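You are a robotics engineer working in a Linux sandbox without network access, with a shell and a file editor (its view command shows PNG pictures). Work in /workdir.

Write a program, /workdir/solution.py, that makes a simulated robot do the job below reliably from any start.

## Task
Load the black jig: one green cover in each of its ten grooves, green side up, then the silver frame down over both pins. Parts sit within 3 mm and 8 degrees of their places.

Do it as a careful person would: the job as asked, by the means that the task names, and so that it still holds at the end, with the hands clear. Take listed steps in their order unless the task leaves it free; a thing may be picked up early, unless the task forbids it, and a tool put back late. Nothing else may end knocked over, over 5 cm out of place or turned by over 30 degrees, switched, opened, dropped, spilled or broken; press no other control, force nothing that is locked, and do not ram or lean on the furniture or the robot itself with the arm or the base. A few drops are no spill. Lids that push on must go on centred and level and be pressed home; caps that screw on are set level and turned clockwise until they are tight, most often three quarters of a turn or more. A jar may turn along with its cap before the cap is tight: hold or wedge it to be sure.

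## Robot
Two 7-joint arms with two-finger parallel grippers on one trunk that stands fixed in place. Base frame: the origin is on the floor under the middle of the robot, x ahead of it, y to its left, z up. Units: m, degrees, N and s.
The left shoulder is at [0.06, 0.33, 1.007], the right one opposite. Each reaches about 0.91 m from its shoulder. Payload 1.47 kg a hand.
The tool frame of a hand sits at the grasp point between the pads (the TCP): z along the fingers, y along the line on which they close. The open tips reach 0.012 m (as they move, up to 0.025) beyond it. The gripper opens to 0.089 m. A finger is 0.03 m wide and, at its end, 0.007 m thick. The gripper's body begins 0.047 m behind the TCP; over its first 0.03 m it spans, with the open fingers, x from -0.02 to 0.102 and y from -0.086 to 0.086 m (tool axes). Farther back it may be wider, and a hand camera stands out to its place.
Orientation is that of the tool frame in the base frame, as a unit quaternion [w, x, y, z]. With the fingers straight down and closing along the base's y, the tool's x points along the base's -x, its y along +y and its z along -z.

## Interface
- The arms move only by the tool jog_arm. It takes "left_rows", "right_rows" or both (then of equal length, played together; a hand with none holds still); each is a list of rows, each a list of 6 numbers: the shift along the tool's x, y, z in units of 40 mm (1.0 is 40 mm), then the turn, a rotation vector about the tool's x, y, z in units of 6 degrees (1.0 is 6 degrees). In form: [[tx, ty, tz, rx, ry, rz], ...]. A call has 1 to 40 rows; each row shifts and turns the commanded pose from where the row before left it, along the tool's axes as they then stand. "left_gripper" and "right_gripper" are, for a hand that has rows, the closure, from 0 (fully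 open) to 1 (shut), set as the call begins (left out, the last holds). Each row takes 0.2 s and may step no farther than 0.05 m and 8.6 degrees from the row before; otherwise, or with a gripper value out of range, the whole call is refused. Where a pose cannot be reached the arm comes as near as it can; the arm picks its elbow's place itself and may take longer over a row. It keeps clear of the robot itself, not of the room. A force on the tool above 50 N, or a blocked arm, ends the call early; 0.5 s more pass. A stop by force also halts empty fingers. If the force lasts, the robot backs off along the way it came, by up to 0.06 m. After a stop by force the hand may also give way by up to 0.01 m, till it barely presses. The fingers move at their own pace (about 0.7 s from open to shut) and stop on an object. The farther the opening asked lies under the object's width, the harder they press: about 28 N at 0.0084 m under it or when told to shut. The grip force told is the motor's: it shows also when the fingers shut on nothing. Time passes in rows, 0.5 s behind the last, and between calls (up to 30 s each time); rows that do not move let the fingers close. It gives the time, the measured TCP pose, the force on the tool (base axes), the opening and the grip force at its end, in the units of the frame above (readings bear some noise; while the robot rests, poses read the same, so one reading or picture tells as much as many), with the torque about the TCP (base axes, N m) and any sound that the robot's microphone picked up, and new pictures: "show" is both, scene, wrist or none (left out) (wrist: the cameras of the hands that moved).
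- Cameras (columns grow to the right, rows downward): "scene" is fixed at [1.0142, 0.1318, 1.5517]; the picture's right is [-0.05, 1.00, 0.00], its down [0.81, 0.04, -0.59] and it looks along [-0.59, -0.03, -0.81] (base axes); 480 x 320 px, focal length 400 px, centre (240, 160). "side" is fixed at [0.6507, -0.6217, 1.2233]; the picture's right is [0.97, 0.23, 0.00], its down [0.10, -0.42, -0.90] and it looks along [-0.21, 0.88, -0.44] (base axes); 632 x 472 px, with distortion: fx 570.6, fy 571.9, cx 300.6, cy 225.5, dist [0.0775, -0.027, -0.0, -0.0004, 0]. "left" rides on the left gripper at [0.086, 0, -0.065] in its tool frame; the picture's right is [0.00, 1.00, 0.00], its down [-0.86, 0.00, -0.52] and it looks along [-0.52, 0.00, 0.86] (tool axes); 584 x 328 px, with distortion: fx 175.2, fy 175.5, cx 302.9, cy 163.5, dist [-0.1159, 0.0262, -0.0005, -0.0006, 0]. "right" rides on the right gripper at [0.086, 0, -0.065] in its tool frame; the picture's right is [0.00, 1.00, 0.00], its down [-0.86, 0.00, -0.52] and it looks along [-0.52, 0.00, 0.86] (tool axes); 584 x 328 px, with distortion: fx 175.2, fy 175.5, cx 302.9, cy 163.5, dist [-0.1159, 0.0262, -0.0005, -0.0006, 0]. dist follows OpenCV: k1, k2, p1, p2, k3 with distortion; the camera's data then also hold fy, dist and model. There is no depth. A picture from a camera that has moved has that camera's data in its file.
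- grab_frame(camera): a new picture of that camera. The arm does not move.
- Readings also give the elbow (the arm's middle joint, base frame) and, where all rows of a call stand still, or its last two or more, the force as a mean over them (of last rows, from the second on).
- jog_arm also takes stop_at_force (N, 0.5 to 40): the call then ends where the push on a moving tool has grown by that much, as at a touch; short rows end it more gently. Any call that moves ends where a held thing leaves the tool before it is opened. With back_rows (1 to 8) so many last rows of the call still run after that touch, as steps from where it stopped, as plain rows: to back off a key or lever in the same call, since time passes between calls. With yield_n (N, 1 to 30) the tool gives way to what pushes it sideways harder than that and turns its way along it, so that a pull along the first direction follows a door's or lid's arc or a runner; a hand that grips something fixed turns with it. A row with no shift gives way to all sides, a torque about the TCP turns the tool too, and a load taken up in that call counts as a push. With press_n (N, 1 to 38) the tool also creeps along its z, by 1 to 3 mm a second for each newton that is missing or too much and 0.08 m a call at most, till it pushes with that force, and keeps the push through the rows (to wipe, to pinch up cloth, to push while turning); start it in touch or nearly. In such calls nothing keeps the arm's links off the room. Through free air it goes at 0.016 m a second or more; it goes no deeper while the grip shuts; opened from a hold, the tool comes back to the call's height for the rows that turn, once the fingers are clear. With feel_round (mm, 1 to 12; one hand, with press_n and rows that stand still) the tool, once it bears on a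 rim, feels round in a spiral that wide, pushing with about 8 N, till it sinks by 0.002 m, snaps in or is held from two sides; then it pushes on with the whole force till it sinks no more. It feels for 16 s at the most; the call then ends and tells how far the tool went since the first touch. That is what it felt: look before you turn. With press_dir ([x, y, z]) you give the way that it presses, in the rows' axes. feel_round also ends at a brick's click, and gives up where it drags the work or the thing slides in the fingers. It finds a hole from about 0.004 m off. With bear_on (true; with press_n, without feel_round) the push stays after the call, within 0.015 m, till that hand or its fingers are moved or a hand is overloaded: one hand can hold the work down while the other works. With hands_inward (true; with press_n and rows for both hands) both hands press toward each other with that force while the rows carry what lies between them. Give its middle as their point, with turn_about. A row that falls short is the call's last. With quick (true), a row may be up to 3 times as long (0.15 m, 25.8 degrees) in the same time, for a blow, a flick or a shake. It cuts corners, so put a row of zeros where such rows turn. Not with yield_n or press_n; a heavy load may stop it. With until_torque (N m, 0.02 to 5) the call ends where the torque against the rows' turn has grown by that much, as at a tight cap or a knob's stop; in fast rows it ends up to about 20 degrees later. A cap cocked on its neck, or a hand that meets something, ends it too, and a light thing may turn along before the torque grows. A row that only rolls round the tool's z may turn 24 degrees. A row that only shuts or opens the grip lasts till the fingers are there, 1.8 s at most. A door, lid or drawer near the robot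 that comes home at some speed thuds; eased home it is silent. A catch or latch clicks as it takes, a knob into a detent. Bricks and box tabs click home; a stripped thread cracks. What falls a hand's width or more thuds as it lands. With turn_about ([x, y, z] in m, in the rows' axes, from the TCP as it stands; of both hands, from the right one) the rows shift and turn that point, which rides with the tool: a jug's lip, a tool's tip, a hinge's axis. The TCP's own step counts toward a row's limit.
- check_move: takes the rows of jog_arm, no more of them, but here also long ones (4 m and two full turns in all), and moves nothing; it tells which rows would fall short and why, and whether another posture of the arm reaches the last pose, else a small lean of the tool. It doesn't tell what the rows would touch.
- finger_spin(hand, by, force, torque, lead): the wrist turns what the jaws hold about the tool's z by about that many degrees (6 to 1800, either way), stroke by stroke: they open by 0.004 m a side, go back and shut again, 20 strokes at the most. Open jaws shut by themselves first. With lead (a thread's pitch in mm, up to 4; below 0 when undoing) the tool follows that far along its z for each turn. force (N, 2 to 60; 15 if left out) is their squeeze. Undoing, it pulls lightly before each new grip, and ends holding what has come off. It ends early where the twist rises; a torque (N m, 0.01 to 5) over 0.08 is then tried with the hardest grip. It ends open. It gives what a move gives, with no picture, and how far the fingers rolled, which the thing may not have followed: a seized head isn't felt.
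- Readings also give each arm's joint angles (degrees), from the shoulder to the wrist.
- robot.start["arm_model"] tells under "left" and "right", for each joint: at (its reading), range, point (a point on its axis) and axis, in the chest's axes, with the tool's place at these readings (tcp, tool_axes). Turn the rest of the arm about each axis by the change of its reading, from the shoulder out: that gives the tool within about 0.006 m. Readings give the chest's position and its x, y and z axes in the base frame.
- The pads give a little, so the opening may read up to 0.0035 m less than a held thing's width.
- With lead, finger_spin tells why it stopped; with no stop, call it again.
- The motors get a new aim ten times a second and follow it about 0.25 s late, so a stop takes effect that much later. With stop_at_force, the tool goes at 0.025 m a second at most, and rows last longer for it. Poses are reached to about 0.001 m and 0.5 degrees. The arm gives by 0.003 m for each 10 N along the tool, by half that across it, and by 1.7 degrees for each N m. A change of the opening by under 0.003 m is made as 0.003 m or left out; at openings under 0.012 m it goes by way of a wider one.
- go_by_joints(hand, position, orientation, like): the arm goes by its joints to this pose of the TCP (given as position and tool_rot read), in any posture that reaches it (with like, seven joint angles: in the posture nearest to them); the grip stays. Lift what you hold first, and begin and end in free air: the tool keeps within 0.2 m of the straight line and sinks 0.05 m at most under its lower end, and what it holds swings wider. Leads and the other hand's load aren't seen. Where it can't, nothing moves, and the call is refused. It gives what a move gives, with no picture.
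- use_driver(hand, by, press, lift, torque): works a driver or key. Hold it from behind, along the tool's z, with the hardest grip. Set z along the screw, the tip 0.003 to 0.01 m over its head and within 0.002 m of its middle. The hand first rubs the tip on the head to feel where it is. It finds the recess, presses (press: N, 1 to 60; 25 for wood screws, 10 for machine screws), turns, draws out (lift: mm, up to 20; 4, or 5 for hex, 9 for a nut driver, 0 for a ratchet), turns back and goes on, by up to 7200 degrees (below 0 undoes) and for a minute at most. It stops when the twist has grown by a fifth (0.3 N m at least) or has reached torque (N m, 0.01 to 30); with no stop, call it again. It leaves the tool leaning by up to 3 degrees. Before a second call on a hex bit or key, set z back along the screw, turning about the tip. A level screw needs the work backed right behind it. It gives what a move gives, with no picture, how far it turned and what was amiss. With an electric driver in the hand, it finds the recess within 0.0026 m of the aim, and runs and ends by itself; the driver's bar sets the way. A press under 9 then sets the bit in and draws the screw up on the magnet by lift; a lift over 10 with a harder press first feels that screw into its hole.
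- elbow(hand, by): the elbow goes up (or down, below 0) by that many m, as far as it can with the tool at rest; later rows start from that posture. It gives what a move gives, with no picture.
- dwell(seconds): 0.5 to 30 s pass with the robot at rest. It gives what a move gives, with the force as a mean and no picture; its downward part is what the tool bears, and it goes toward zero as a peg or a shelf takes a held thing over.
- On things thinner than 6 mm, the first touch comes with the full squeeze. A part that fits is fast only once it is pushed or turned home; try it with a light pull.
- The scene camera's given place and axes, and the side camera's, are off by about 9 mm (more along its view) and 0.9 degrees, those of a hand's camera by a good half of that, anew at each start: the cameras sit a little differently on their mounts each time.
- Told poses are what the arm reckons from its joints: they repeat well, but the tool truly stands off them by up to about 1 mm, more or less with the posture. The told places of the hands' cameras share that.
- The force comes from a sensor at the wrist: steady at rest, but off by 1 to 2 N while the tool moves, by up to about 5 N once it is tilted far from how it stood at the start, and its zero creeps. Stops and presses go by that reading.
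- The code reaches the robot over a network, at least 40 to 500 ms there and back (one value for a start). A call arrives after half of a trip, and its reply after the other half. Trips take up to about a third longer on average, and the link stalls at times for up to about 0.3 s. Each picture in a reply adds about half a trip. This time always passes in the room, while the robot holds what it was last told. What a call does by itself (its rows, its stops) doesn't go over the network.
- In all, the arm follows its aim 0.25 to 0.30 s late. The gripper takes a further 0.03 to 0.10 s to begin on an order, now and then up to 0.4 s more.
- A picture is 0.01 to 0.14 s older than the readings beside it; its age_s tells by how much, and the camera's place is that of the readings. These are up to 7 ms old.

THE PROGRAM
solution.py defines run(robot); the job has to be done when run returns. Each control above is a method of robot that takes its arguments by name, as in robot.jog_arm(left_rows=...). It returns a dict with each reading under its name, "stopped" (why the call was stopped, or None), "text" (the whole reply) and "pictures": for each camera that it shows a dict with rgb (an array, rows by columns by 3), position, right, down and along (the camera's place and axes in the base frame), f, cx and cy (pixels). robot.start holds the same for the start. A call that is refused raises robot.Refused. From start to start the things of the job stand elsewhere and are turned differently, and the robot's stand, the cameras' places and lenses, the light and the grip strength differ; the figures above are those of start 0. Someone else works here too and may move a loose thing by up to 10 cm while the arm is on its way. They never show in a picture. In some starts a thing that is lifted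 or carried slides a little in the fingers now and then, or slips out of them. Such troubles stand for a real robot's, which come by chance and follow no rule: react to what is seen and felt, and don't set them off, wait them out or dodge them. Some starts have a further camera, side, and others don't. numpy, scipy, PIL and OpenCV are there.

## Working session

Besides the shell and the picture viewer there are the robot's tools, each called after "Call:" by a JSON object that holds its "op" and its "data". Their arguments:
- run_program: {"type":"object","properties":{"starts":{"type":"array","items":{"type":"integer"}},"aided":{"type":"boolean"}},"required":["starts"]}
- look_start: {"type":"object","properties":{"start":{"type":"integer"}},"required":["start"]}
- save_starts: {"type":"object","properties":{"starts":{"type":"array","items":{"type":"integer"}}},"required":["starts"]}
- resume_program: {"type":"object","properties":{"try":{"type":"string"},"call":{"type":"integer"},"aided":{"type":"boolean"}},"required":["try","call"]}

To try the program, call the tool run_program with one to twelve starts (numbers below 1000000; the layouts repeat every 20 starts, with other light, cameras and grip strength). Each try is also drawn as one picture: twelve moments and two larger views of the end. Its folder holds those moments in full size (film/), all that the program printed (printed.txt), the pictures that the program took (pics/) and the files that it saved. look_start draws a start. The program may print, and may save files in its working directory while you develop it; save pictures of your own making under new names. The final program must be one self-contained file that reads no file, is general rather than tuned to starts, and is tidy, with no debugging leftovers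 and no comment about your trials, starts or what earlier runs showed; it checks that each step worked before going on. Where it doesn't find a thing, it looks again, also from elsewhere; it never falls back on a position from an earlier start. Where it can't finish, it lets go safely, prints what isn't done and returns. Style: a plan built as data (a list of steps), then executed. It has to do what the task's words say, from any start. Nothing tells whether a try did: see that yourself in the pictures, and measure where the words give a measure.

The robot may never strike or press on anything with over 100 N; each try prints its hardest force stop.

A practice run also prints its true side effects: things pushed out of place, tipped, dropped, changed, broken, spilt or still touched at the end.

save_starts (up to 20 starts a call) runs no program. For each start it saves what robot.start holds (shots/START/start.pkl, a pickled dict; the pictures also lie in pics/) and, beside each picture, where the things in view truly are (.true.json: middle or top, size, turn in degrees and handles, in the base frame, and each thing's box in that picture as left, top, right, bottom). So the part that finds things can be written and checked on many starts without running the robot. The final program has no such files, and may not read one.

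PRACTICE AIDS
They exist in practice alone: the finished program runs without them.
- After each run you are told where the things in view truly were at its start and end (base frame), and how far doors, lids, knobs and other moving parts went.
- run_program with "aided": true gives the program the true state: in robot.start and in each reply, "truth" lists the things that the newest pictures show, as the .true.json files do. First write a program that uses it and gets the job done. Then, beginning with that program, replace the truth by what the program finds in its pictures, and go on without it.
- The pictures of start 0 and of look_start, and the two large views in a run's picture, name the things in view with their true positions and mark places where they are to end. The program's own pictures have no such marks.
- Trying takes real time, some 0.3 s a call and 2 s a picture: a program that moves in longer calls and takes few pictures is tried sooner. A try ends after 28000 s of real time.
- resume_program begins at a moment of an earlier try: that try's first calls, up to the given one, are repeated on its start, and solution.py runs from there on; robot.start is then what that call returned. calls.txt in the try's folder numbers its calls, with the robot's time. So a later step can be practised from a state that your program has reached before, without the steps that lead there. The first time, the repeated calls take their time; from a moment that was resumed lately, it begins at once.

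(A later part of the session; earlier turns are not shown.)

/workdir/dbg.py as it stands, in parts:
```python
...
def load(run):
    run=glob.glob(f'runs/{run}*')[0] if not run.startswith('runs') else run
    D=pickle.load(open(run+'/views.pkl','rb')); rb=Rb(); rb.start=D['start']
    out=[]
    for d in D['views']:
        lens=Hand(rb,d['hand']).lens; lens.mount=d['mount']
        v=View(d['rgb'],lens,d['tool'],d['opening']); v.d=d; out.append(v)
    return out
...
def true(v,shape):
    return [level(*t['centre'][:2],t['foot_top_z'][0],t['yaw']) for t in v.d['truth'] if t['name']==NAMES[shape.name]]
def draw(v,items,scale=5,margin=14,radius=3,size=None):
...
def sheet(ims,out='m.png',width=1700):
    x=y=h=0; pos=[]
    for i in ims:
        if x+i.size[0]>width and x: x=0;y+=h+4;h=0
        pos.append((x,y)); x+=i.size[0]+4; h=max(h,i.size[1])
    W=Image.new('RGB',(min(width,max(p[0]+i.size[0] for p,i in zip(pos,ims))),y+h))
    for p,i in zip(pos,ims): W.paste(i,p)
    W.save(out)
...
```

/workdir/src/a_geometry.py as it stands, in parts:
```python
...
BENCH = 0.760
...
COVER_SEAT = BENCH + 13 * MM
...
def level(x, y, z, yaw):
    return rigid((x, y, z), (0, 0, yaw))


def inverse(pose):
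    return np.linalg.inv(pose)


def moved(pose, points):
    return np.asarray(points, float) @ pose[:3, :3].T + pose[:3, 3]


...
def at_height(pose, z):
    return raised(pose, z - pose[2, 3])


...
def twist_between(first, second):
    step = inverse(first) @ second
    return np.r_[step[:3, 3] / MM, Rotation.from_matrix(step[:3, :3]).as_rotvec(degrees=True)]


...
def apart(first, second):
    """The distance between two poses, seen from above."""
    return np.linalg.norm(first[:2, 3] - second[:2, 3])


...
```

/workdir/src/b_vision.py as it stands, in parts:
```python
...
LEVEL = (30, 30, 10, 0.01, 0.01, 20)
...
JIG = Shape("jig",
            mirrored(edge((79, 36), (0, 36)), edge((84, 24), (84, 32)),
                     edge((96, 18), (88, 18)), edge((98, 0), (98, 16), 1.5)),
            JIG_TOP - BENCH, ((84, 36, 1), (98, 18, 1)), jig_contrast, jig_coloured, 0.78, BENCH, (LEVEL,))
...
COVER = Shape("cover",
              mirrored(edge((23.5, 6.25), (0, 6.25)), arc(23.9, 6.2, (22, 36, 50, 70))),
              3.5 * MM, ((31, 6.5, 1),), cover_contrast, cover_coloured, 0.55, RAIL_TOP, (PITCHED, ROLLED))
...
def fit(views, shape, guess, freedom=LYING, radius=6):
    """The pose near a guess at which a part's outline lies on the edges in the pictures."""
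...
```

View /workdir/m.png

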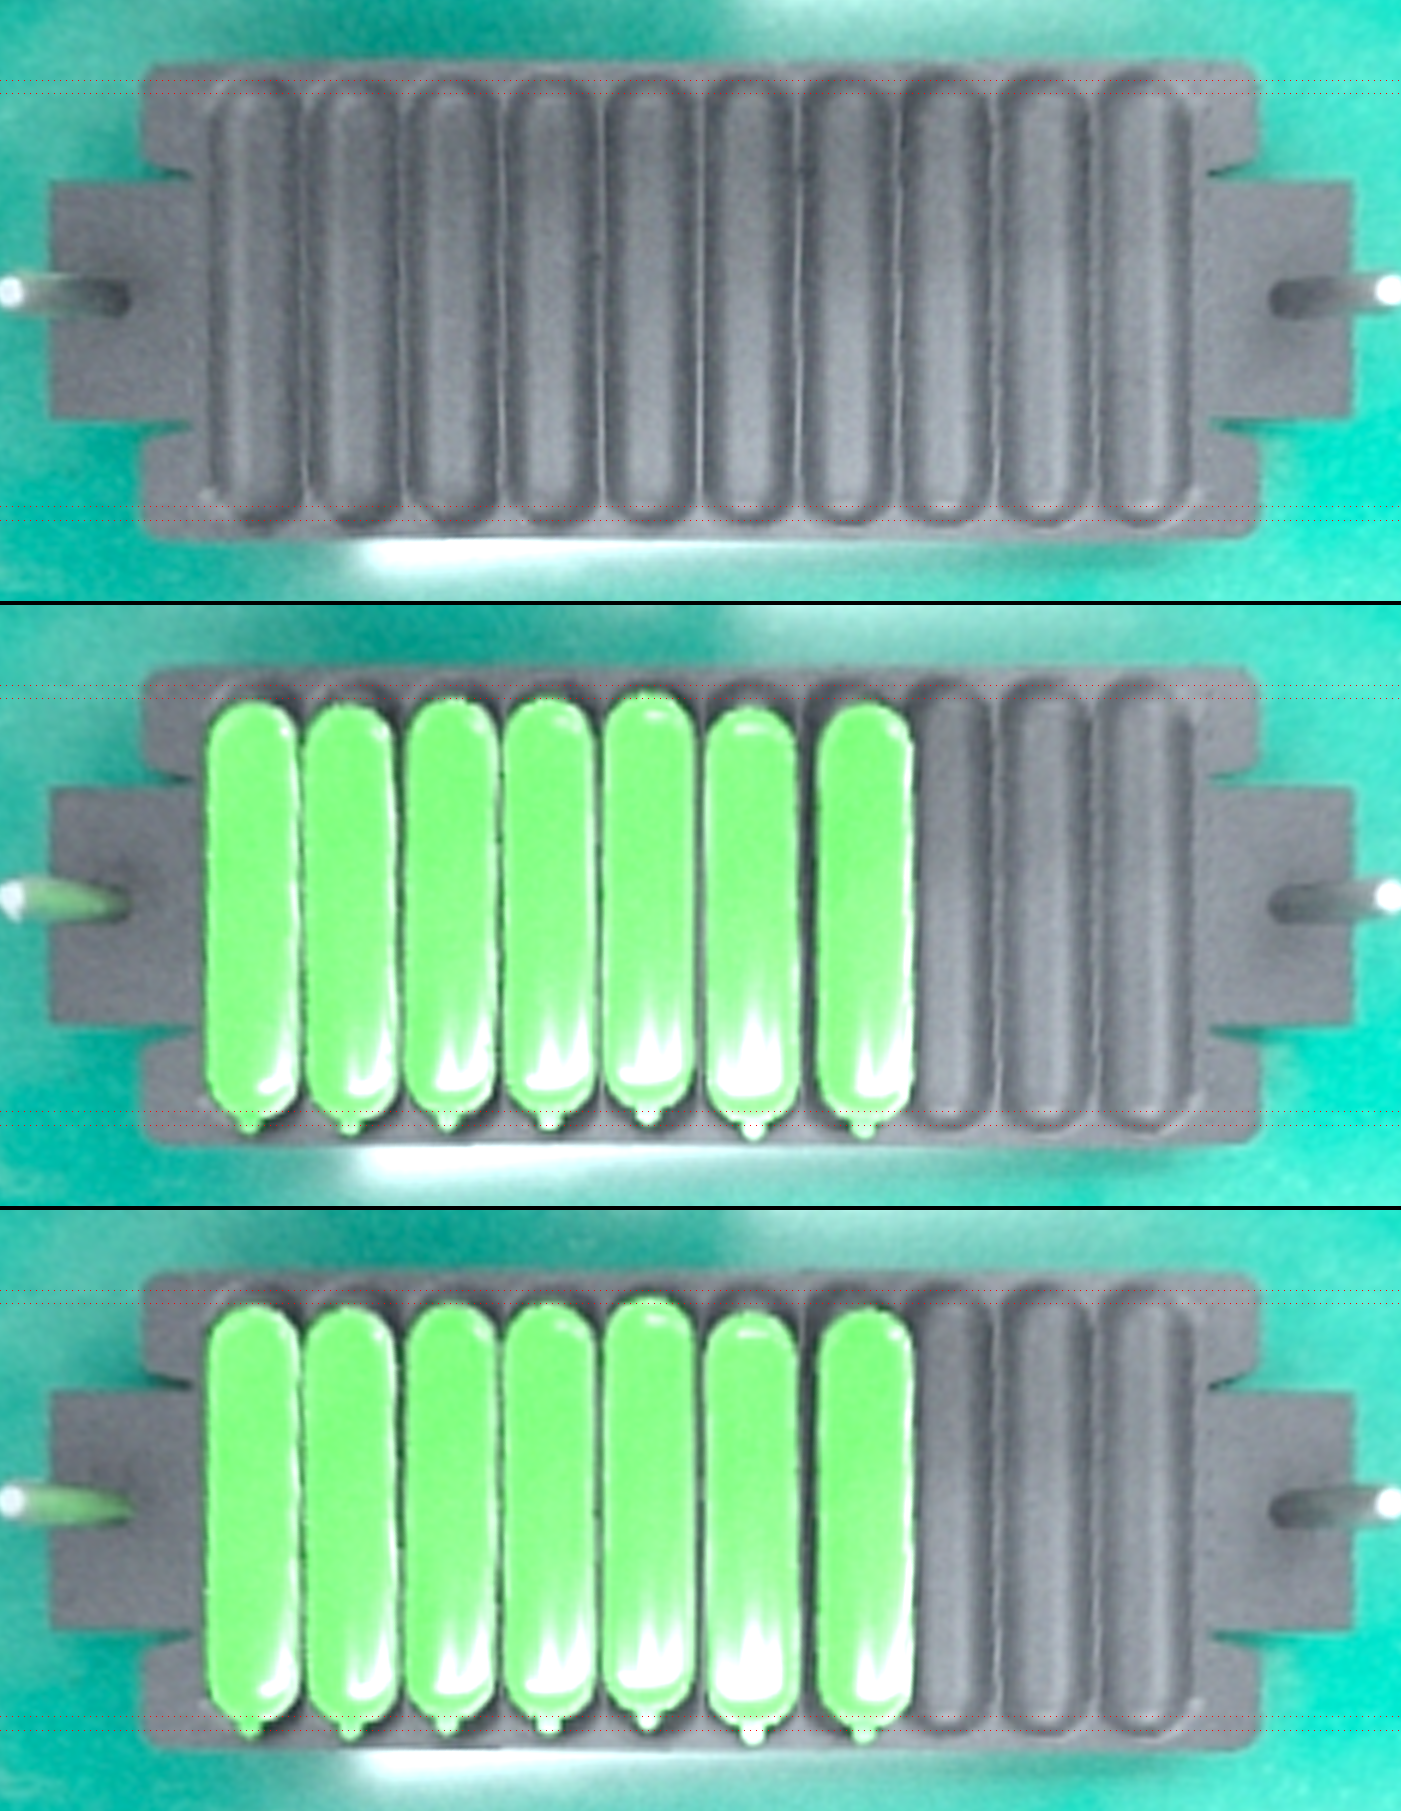

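```bash
cd /workdir && cat > t17.py <<'E'
from dbg import *
for run in sorted(glob.glob('runs/0[12]*')):
    try: D=pickle.load(open(run+'/views.pkl','rb'))
    except Exception: continue
    last=None
    for i,d in enumerate(D['views']):
        T=d['truth'] or []
        J=[t for t in T if t['name']=='black grooved jig']; C=[t for t in T if t['name']=='green cover' and abs(t['centre'][2]-0.776)<0.0006 and t['tilt']<3]
        if J and len(C)>=9: last=J[0],C,i
    if last:
        J,C,i=last; P=np.array([c['centre'][:2] for c in C]); 
        jig=level(*J['centre'][:2],0,J['yaw']%180-180)
        L=moved(inverse(jig),np.c_[P,np.zeros(len(P))])*1e3
        L=L[np.argsort(L[:,0])]
        print(run[5:],i,len(D['views']),J['yaw'],L[:,1].round(1).tolist())
E
python t17.py; grep -E "groove \[|DO [^p]" runs/028_start56/debug.txt | cut -c1-100
```

```text
010_start20 66 67 -75.0 [0.1, 0.4, 0.6, -0.4, 0.8, 0.1, 0.4, 1.3, 0.6, -0.1]
010_start23 63 64 -90.0 [1.0, 0.0, 0.0, 0.0, -1.0, 0.0, 0.0, -1.0, 0.0, 0.0]
010_start24 63 64 -90.0 [0.0, 0.0, 0.0, 0.0, 0.0, 0.0, 1.0, 1.0, 1.0, 2.0]
010_start25 71 72 -91.0 [-0.2, -0.9, 0.4, -0.4, 0.9, -0.9, 0.4, 0.6, 0.9, 0.2]
010_start26 63 64 -90.0 [-1.0, 0.0, 0.0, 0.0, -1.0, 1.0, -1.0, 0.0, -2.0, 1.0]
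010_start27 79 80 -90.0 [0.0, -1.0, 0.0, 2.0, 0.0, 1.0, 0.0, 1.0, 1.0, 1.0]
010_start29 65 66 -95.0 [0.2, 0.4, -0.2, 0.1, 0.3, 0.7, 0.0, -0.8, -0.4, -1.1]
010_start30 65 66 -90.0 [0.0, 0.0, 0.0, -1.0, 0.0, 0.0, 0.0, 1.0, 0.0, 2.0]
012_start24 63 64 -90.0 [-1.0, 0.0, 0.0, 0.0, 1.0, 0.0, 0.0, 0.0, 1.0, 0.0]
012_start27 71 72 -90.0 [-1.0, 1.0, -1.0, 1.0, 0.0, 1.0, 1.0, -1.0, 2.0, 0.0]
012_start31 63 64 -90.0 [0.0, 1.0, 0.0, 1.0, -1.0, -1.0, -1.0, -1.0, -1.0, -1.0]
012_start32 88 89 -90.0 [-1.0, 1.0, 0.0, -1.0, 0.0, -1.0, 0.0, 0.0, 0.0, 1.0]
016_start35 90 91 108.0 [0.4, -0.1, -0.6, -0.2, 0.3, 0.7, -0.8, 0.6, 0.1, -0.8]
018_start36 146 147 -84.0 [1.9, 1.4, 0.9, 1.3, 0.7, 0.3, 1.7, 2.1, 0.5, 0.1]
018_start37 153 154 -90.0 [-1.0, 0.0, -2.0, -1.0, 0.0, 0.0, 0.0, 1.0, 2.0, 2.0]
018_start38 109 110 -90.0 [2.0, -2.0, -1.0, -1.0, 0.0, 0.0, -1.0, 0.0, 0.0, 0.0]
018_start41 177 178 170.0 [0.0, 0.6, 0.1, -0.2, 0.4, -0.1, 0.5, -0.0, 0.6]
018_start42 116 117 -90.0 [1.0, 0.0, 1.0, 0.0, 0.0, -1.0, 1.0, 0.0, 0.0, 2.0]
020_start36 142 143 -88.0 [-0.7, -0.2, -1.7, -2.2, -0.8, -0.2, -1.8, -1.3, -0.8]
020_start37 140 141 -90.0 [0.0, 0.0, -1.0, 0.0, 1.0, 0.0, -1.0, 0.0, 0.0, 1.0]
020_start39 135 176 -95.0 [0.2, 0.4, -0.1, 0.1, 1.4, 0.7, -0.1, 0.2, 0.5]
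020_start41 225 226 177.0 [-2.5, -0.7, -0.9, -0.2, -0.4, -0.6, -0.8, -0.1, -2.3, -1.5]
021_start36 127 128 -87.0 [1.5, 1.7, 0.9, 0.2, 1.4, 1.6, -0.2, 0.1, 0.3]
022_start39 245 259 -95.0 [0.2, 0.4, -0.1, 0.1, 1.4, 0.7, -0.1, 0.2, 0.5]
023_start36 6 7 -85.0 [-0.1, 0.5, 0.2, 0.0, 0.7, 1.5, 0.1, -0.1, 0.5]
024_start36 30 31 -89.0 [-0.8, -0.1, -0.4, -1.6, 0.1, 1.9, -0.4, 0.4, 1.1]
025_start39 30 31 -95.0 [0.2, 0.4, -0.1, 0.1, 1.4, 0.7, -0.1, 0.2, 0.5]
026_start36 15 16 -84.0 [1.9, 1.4, 0.9, 1.3, 0.7, 0.3, 1.7, 2.1, 0.5, 0.1]
027_start37 18 19 -90.0 [-1.0, 1.0, -2.0, 0.0, 1.0, 1.0, 2.0, 3.0, 2.0, 3.0]
[179s c75] look 23 left load_groove [0.602, 0.068, 0.833] yaw 6 lean 13 w 0.0175 F 0.0 [12.0, 29.0, 
[179s c75]    groove [0.582, 0.067] seated 
[217s c100] look 27 left load_groove [0.587, 0.053, 0.833] yaw 7 lean 12 w 0.0175 F 0.0 [12.0, 28.0,
[217s c100]    groove [0.583, 0.052] seated 
[254s c125] look 31 left load_groove [0.587, 0.037, 0.833] yaw 6 lean 13 w 0.0175 F 0.1 [13.0, 30.0,
[254s c125]    groove [0.585, 0.038] seated 
[285s c144] look 35 left load_groove [0.589, 0.023, 0.833] yaw 7 lean 12 w 0.0175 F 0.1 [14.0, 31.0,
[285s c144]    groove [0.587, 0.023] seated 
[329s c169] look 39 right load_groove [0.592, 0.008, 0.834] yaw 6 lean 13 w 0.0175 F 0.2 [2.0, 39.0,
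[329s c169]    groove [0.59, 0.008] seated 
[362s c190] look 43 right load_groove [0.595, -0.006, 0.833] yaw 6 lean 12 w 0.0175 F 0.0 [-1.0, 39.
[362s c190]    groove [0.591, -0.007] seated 
[396s c211] look 47 right load_groove [0.596, -0.021, 0.833] yaw 6 lean 12 w 0.0175 F 0.1 [-4.0, 38.
[396s c211]    groove [0.593, -0.022] unseated 
[414s c218]    groove [0.591, -0.021] unseated 
[414s c218] DO tidy_jig
[416s c220]    groove [0.591, -0.021] unseated 
[416s c220] DO rub_cover [0.593, -0.023, 0.773] 
[501s c256] look 56 right load_groove [0.599, -0.036, 0.834] yaw 6 lean 13 w 0.0175 F 0.0 [-112.0, -
[501s c256]    groove [0.596, -0.037] seated 
[532s c274] look 60 right load_groove [0.599, -0.051, 0.833] yaw 6 lean 13 w 0.0175 F 0.1 [-113.0, -
[532s c274]    groove [0.597, -0.051] seated 
[571s c298] look 64 right load_groove [0.617, -0.064, 0.833] yaw 4 lean 13 w 0.0185 F 0.1 [-117.0, -
[571s c298]    groove [0.598, -0.066] seated 
```

```bash
cd /workdir && grep -E "fit (follow_jig|jig_stays)|TRI|STOP" runs/028_start56/debug.txt | cut -c1-170; sed -n '/look 57 /,/look 60 /p' runs/028_start56/debug.txt | cut -c1-200
```

```text
[32s c8] STOP right [0.5536, -0.1941, 0.7883] tip 0.7603 [-0.1, 0.0, -0.2] 0.0129 stopped in row 11 (right hand): the force on the tool changed by as much as was asked; t
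[61s c24] TRI frame 6 [-4.29, 3.54, 2.79] [-0.93, -0.15, -0.39] misfit 0.21 [0.6111, -0.232, 0.76] 60.5 tilt 0.0 
[86s c31] STOP left [0.581, 0.1426, 0.7881] tip 0.7601 [0.0, -0.5, 0.3] 0.0136 stopped in row 12 (left hand): the force on the tool changed by as much as was asked; the c
[115s c47] TRI jig 6 [-3.35, 1.35, 7.59] [-0.07, 0.02, -0.5] misfit 0.56 [0.5888, 0.0008, 0.76] 96.2 tilt 0.0 
[127s c51]    fit follow_jig jig v 17 [0.5887, 0.0008, 0.76] 96.3 tilt 0.0 moved [-0.21, 0.96, 0.0, 0.0, 0.0, 0.09] s0.75 v1.00 
[169s c69]    fit follow_jig jig v 21 [0.5889, 0.0008, 0.76] 96.2 tilt 0.0 moved [-0.08, -0.13, 0.0, 0.0, 0.0, -0.09] s0.77 v1.00 
[174s c72]    fit jig_stays jig v 22 [0.589, 0.0002, 0.76] 95.9 tilt 0.0 moved [-0.59, -0.1, 0.0, 0.0, 0.0, -0.34] s0.83 v0.57 
[200s c89]    fit follow_jig jig v 25 [0.5887, 0.0005, 0.76] 96.2 tilt 0.0 moved [-0.21, 0.17, 0.0, 0.0, 0.0, 0.02] s0.79 v1.00 
[206s c92]    fit jig_stays jig v 26 [0.5887, 0.0007, 0.76] 96.2 tilt 0.0 moved [0.18, 0.02, 0.0, 0.0, 0.0, -0.01] s0.60 v0.74 
[238s c114]    fit follow_jig jig v 29 [0.5888, 0.0009, 0.76] 96.2 tilt 0.0 moved [0.31, -0.16, 0.0, 0.0, 0.0, -0.05] s0.75 v1.00 
[244s c117]    fit jig_stays jig v 30 [0.5889, 0.0008, 0.76] 96.2 tilt 0.0 moved [-0.1, -0.04, 0.0, 0.0, 0.0, 0.0] s0.71 v0.69 
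[275s c138]    fit follow_jig jig v 33 [0.589, 0.0006, 0.76] 96.3 tilt 0.0 moved [-0.31, -0.15, 0.0, 0.0, 0.0, 0.11] s0.81 v1.00 
[280s c141]    fit jig_stays jig v 34 [0.5886, 0.0006, 0.76] 96.1 tilt 0.0 moved [0.05, 0.41, 0.0, 0.0, 0.0, -0.2] s0.70 v0.64 
[313s c158]    fit follow_jig jig v 37 [0.5905, 0.0007, 0.76] 95.9 tilt 0.0 moved [0.01, -1.51, 0.0, 0.0, 0.0, -0.34] s0.68 v1.00 
[318s c161]    fit jig_stays jig v 38 [0.5904, 0.0002, 0.76] 96.2 tilt 0.0 moved [-0.48, 0.15, 0.0, -0.0, 0.0, 0.21] s0.68 v0.60 
[346s c179]    fit follow_jig jig v 41 [0.5906, 0.0006, 0.76] 96.1 tilt 0.0 moved [-0.17, -0.04, 0.0, 0.0, -0.0, 0.19] s0.68 v1.00 
[351s c182]    fit jig_stays jig v 42 [0.5901, 0.0003, 0.76] 96.2 tilt 0.0 moved [-0.2, 0.5, 0.0, 0.0, -0.0, 0.11] s0.50 v0.59 
[384s c204]    fit follow_jig jig v 45 [0.5907, 0.0004, 0.76] 96.1 tilt 0.0 moved [-0.2, -0.07, 0.0, 0.0, -0.0, -0.07] s0.61 v1.00 
[390s c207]    fit jig_stays jig v 46 [0.5902, 0.0002, 0.76] 96.1 tilt 0.0 moved [-0.15, 0.44, 0.0, 0.0, -0.0, 0.04] s0.68 v0.63 
[414s c218]    fit follow_jig jig v 49 [0.5887, 0.0011, 0.76] 96.2 tilt 0.0 moved [-0.58, 0.92, 0.0, 0.0, 0.0, 0.0] s0.79 v1.00 
[416s c220]    fit follow_jig jig v 50 [0.5887, 0.0011, 0.76] 96.1 tilt 0.0 moved [0.02, 0.07, -0.0, 0.0, 0.0, -0.1] s0.77 v1.00 
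[459s c234]    fit follow_jig jig v 52 [0.5888, 0.001, 0.76] 96.3 tilt 0.0 moved [-0.57, 0.78, 0.0, 0.0, 0.0, 0.11] s0.70 v1.00 
[490s c249]    fit follow_jig jig v 54 [0.5917, 0.0001, 0.76] 96.0 tilt 0.0 moved [-1.18, -2.76, 0.0, -0.0, 0.0, -0.26] s0.41 v1.00 
[495s c252]    fit jig_stays jig v 55 [0.5903, -0.0003, 0.76] 96.0 tilt 0.0 moved [-0.26, 1.39, 0.0, 0.0, 0.0, -0.03] s0.40 v0.66 
[518s c265]    fit follow_jig jig v 58 [0.5916, 0.0001, 0.76] 96.1 tilt 0.0 moved [-0.05, 0.08, 0.0, -0.0, -0.0, 0.03] s0.39 v1.00 
[518s c265]    fit follow_jig jig v 58 [0.5916, 0.0001, 0.76] 96.1 tilt 0.0 moved [-0.75, -0.59, 0.0, -0.0, -0.0, 0.03] s0.39 v1.00 
[524s c268]    fit jig_stays jig v 59 [0.5903, -0.0002, 0.76] 96.2 tilt 0.0 moved [-0.1, 1.33, 0.0, 0.0, -0.0, 0.13] s0.36 v0.71 
[555s c287]    fit follow_jig jig v 62 [0.5914, 0.0006, 0.76] 96.1 tilt 0.0 moved [0.52, 0.12, 0.0, 0.0, 0.0, -0.01] s0.48 v1.00 
[560s c290]    fit jig_stays jig v 63 [0.5892, 0.0041, 0.76] 96.1 tilt 0.0 moved [3.73, 1.81, 0.0, 0.0, -0.0, 0.05] s0.57 v0.50 
[581s c302]    fit follow_jig jig v 65 [0.5887, 0.0011, 0.76] 96.2 tilt 0.0 moved [0.81, 2.68, -0.0, 0.0, -0.0, 0.14] s0.80 v1.00 
[602s c308]    fit follow_jig jig v 67 [0.59, 0.0004, 0.76] 95.9 tilt 0.0 moved [-0.81, -1.26, 0.0, -0.0, -0.0, -0.29] s0.79 v1.00 
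[626s c321]    fit follow_jig jig v 69 [0.5907, 0.0005, 0.76] 96.1 tilt 0.0 moved [0.06, -0.65, 0.0, -0.0, -0.0, 0.21] s0.73 v0.48 
[506s c259] look 57 right sight [0.466, -0.196, 0.83] yaw -6 lean 12 w 0.0234 F 0.1 [-71.0, -7.0, 92.0, 146.0, 5.0, 23.0, 23.0] elbow [0.1, -0.28, 1.3]
[506s c259]    fit sight cover v 57 [0.4626, -0.1948, 0.772] -5.9 tilt 0.0 moved [-1.55, 0.09, 0.0, 0.0, 0.0, 0.2] s0.58 v1.00 
[518s c265] look 58 right sight_load [0.53, -0.059, 0.83] yaw 6 lean 12 w 0.0133 F 16.8 [-103.0, -26.0, 133.0, 120.0, 26.0, 32.0, 8.0] elbow [0.13, -0.18, 1.25]
[518s c265]    fit sight_load cover v 58 [0.5275, -0.059, 0.804] 5.7 tilt 0.5 moved [0.62, -0.04, 0.52, -0.0, 0.46, -0.24] s0.75 v0.60 
[518s c265]    fit follow_jig jig v 58 [0.5916, 0.0001, 0.76] 96.1 tilt 0.0 moved [-0.05, 0.08, 0.0, -0.0, -0.0, 0.03] s0.39 v1.00 
[518s c265]    fit follow_jig jig v 58 [0.5916, 0.0001, 0.76] 96.1 tilt 0.0 moved [-0.75, -0.59, 0.0, -0.0, -0.0, 0.03] s0.39 v1.00 
[524s c268] look 59 right sight_load [0.6, -0.052, 0.807] yaw 6 lean 13 w 0.0133 F 16.6 [-116.0, -38.0, 140.0, 105.0, 32.0, 36.0, 2.0] elbow [0.18, -0.15, 1.21]
[524s c268]    fit sight_load cover v 59 [0.5977, -0.0521, 0.7816] 6.5 tilt 0.3 moved [0.18, -0.1, 0.3, -0.0, 0.23, 0.34] s0.92 v0.57 
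[524s c268]    fit jig_stays jig v 59 [0.5903, -0.0002, 0.76] 96.2 tilt 0.0 moved [-0.1, 1.33, 0.0, 0.0, -0.0, 0.13] s0.36 v0.71 
[532s c274] look 60 right load_groove [0.599, -0.051, 0.833] yaw 6 lean 13 w 0.0175 F 0.1 [-113.0, -36.0, 137.0, 105.0, 30.0, 38.0, 4.0] elbow [0.17, -0.16, 1.22]
```

```bash
cd /workdir && cat > t18.py <<'E'
from dbg import *
V=load('028_start56')
jig=level(0.5887,0.0008,BENCH,96.2)
ims=[]
for i in (33,45,58,62):
    v=V[i]; f=fit([v],JIG,jig); g=fit([v],JIG,jig,LEVEL)
    print(i,twist_between(jig,f.pose).round(2),f.support,twist_between(jig,g.pose).round(2),g.support)
    ims.append(draw(v,[(JIG,f.pose)],scale=4))
sheet(ims,width=1900)
E
python t18.py
```

```text
33 [-0.25 -0.28  0.    0.    0.    0.1 ] 0.7428571428571429 [-0.28 -0.27  0.48  0.    0.    0.1 ] 0.7678571428571429
45 [-0.38 -1.87  0.    0.   -0.   -0.12] 0.625 [-0.44 -1.74  1.38  0.    0.   -0.15] 0.7857142857142857
58 [-0.99 -2.82  0.   -0.   -0.   -0.16] 0.44642857142857145 [-0.3  -2.25  2.5  -0.    0.   -0.16] 0.7857142857142857
62 [-0.53 -2.69  0.    0.   -0.   -0.09] 0.4142857142857143 [-0.08 -2.3   3.    0.    0.   -0.12] 0.8357142857142857
```

View /workdir/m.png

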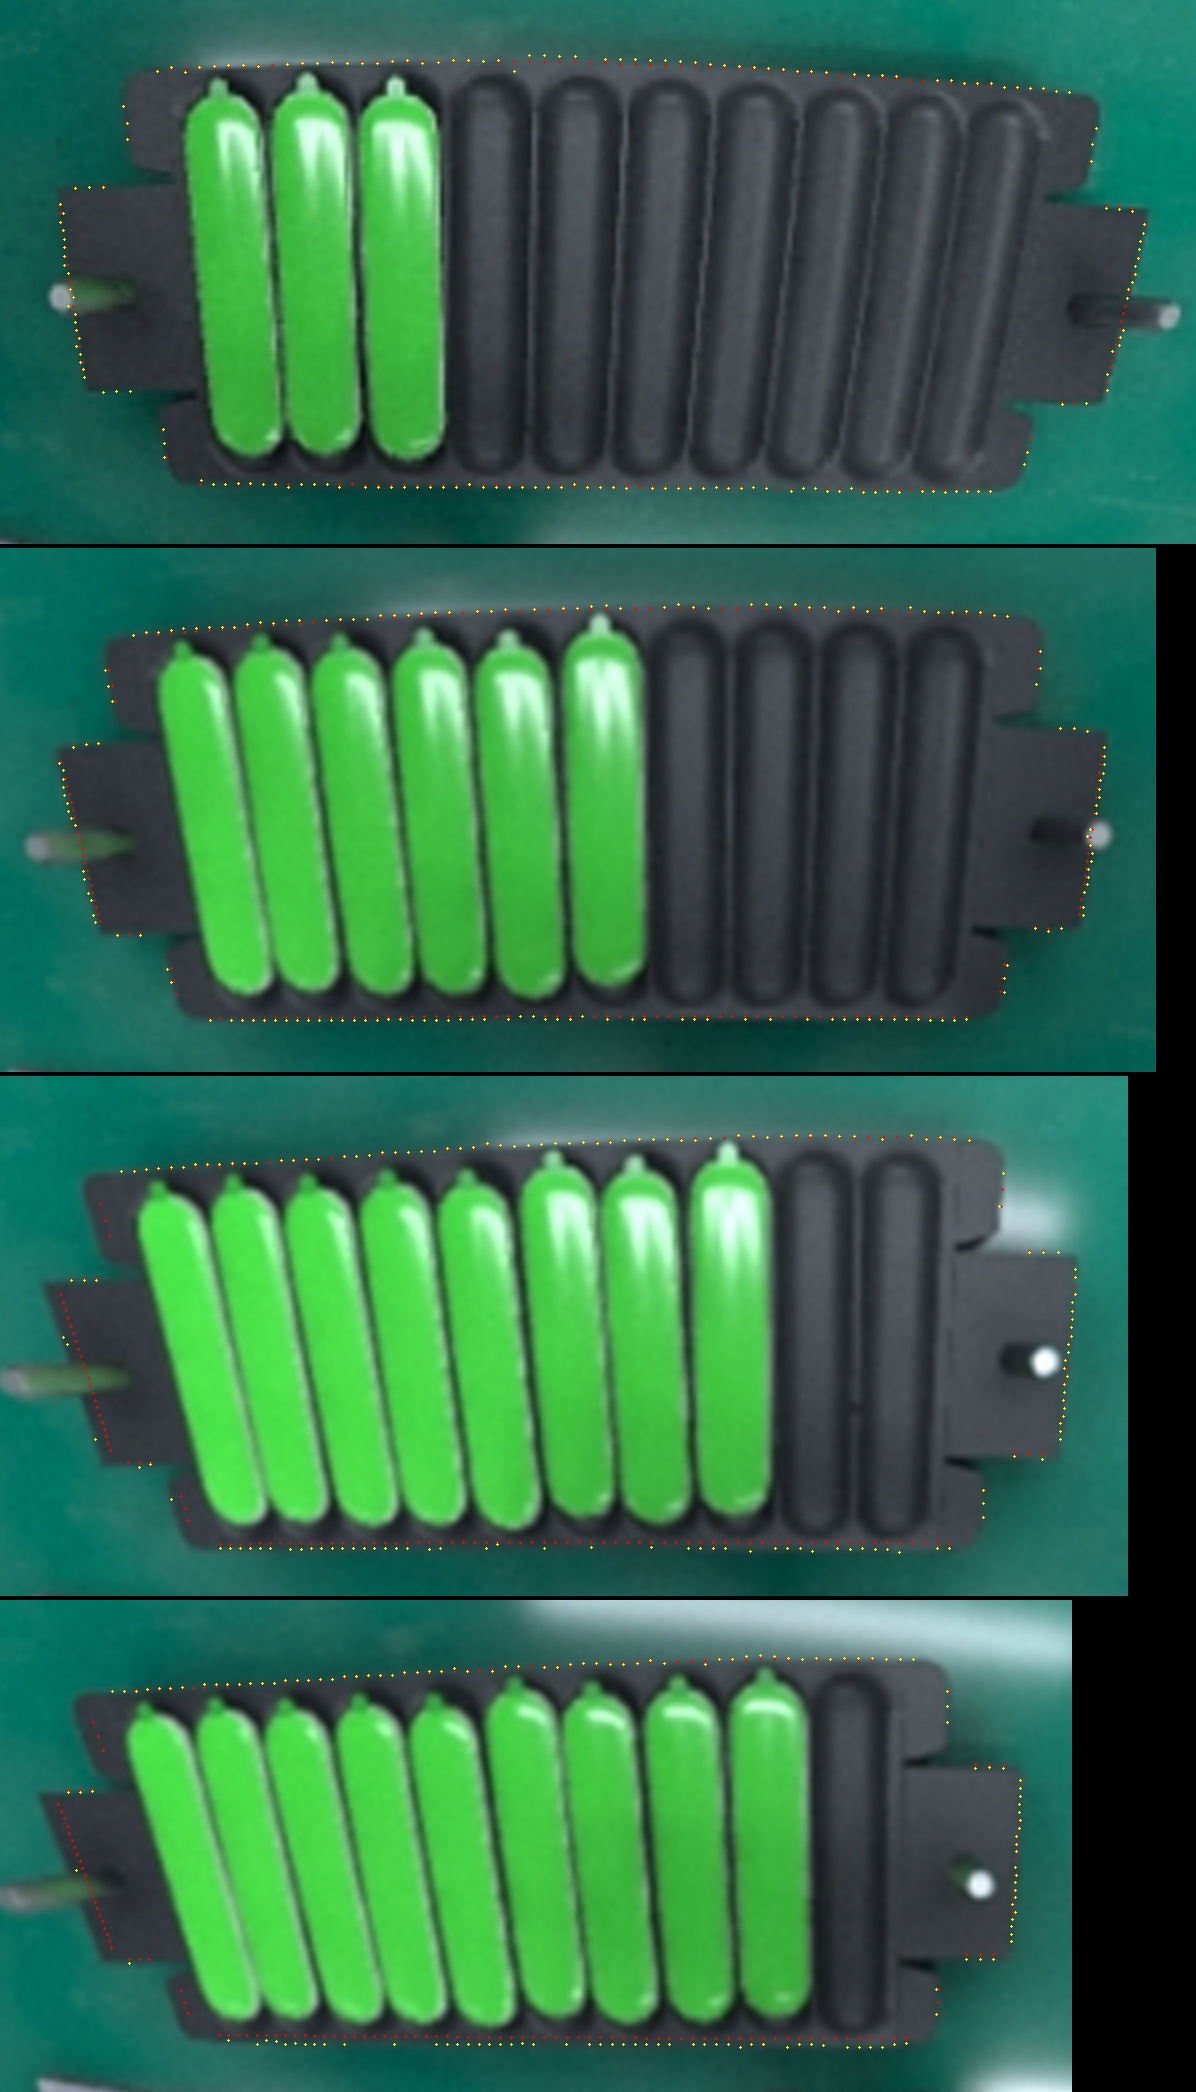

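```bash
cd /workdir && cat > t19.py <<'E'
from dbg import *
R=[]
for run in sorted(glob.glob('runs/01[0-8]*')+glob.glob('runs/020*')):
    try: V=load(run)
    except Exception: continue
    for i,v in enumerate(V):
        if v.d['by']!='load_groove' or not v.d['truth'] or V[i-1].d['by']!='sight_load' or V[i-2].d['by']!='sight_load': continue
        a=V[i-2]
        try:
            J=true(a,JIG)[0]; J2=true(v,JIG)[0]; C=true(v,COVER)
        except Exception: continue
        if not C or apart(J,J2)>0.0015: continue
        c=min(C,key=lambda c:apart(c,v.tool))
        if abs(c[2,3]-COVER_SEAT)>0.0012: continue
        J=at_height(J,BENCH)
        f=fit([a],JIG,J); g=fit([a],JIG,f.pose,LEVEL)
        h=fit([V[i-1]],JIG,f.pose)
        s=np.sign(J[:3,1]@v.tool[:3,0])
        loc=moved(inverse(J),c[:3,3])*1e3
        k=round(loc[0]/14.8+4.5); lat=loc[0]-(k-4.5)*14.8
        d=twist_between(f.pose,g.pose); d2=twist_between(f.pose,h.pose)
        R.append((s*loc[1],s*d[1],d[2],s*d2[1],f.support,g.support,s*lat,s*d[0]))
R=np.array(R); np.save('/tmp/R.npy',R); print(len(R))
e,d,z,d2=R.T[:4]
print('e',e.mean(),e.std(),'e+d',(e+d).mean(),(e+d).std(),'e+d2',(e+d2).mean(),(e+d2).std(), 'd',d.std(),'z',z.mean(),z.std())
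print(np.linalg.lstsq(np.c_[d,d2,np.ones(len(d))],-e,rcond=None)[0], R[:,4].mean(),R[:,5].mean(), np.percentile(R[:,4],[0,5]),np.percentile(R[:,5],[0,5]))
print('lat',R[:,6].std(),(R[:,6]+R[:,7]).std(),R[:,7].std())
E
timeout 550 python t19.py
```

```text
88
e 0.24318072080545328 0.7408186221175673 e+d 0.16789114672413555 0.6754830943214886 e+d2 0.17897943007550568 0.6870820588850829 d 0.4019137472901056 z 0.2239130610988922 0.6949857750671323
[ 0.56176577  0.47028305 -0.17069284] 0.7573871411155895 0.79254376188122 [0.42857143 0.64285714] [0.61290323 0.69202586]
lat 0.5142085514062791 0.5385356929256586 0.5002422806984057
```

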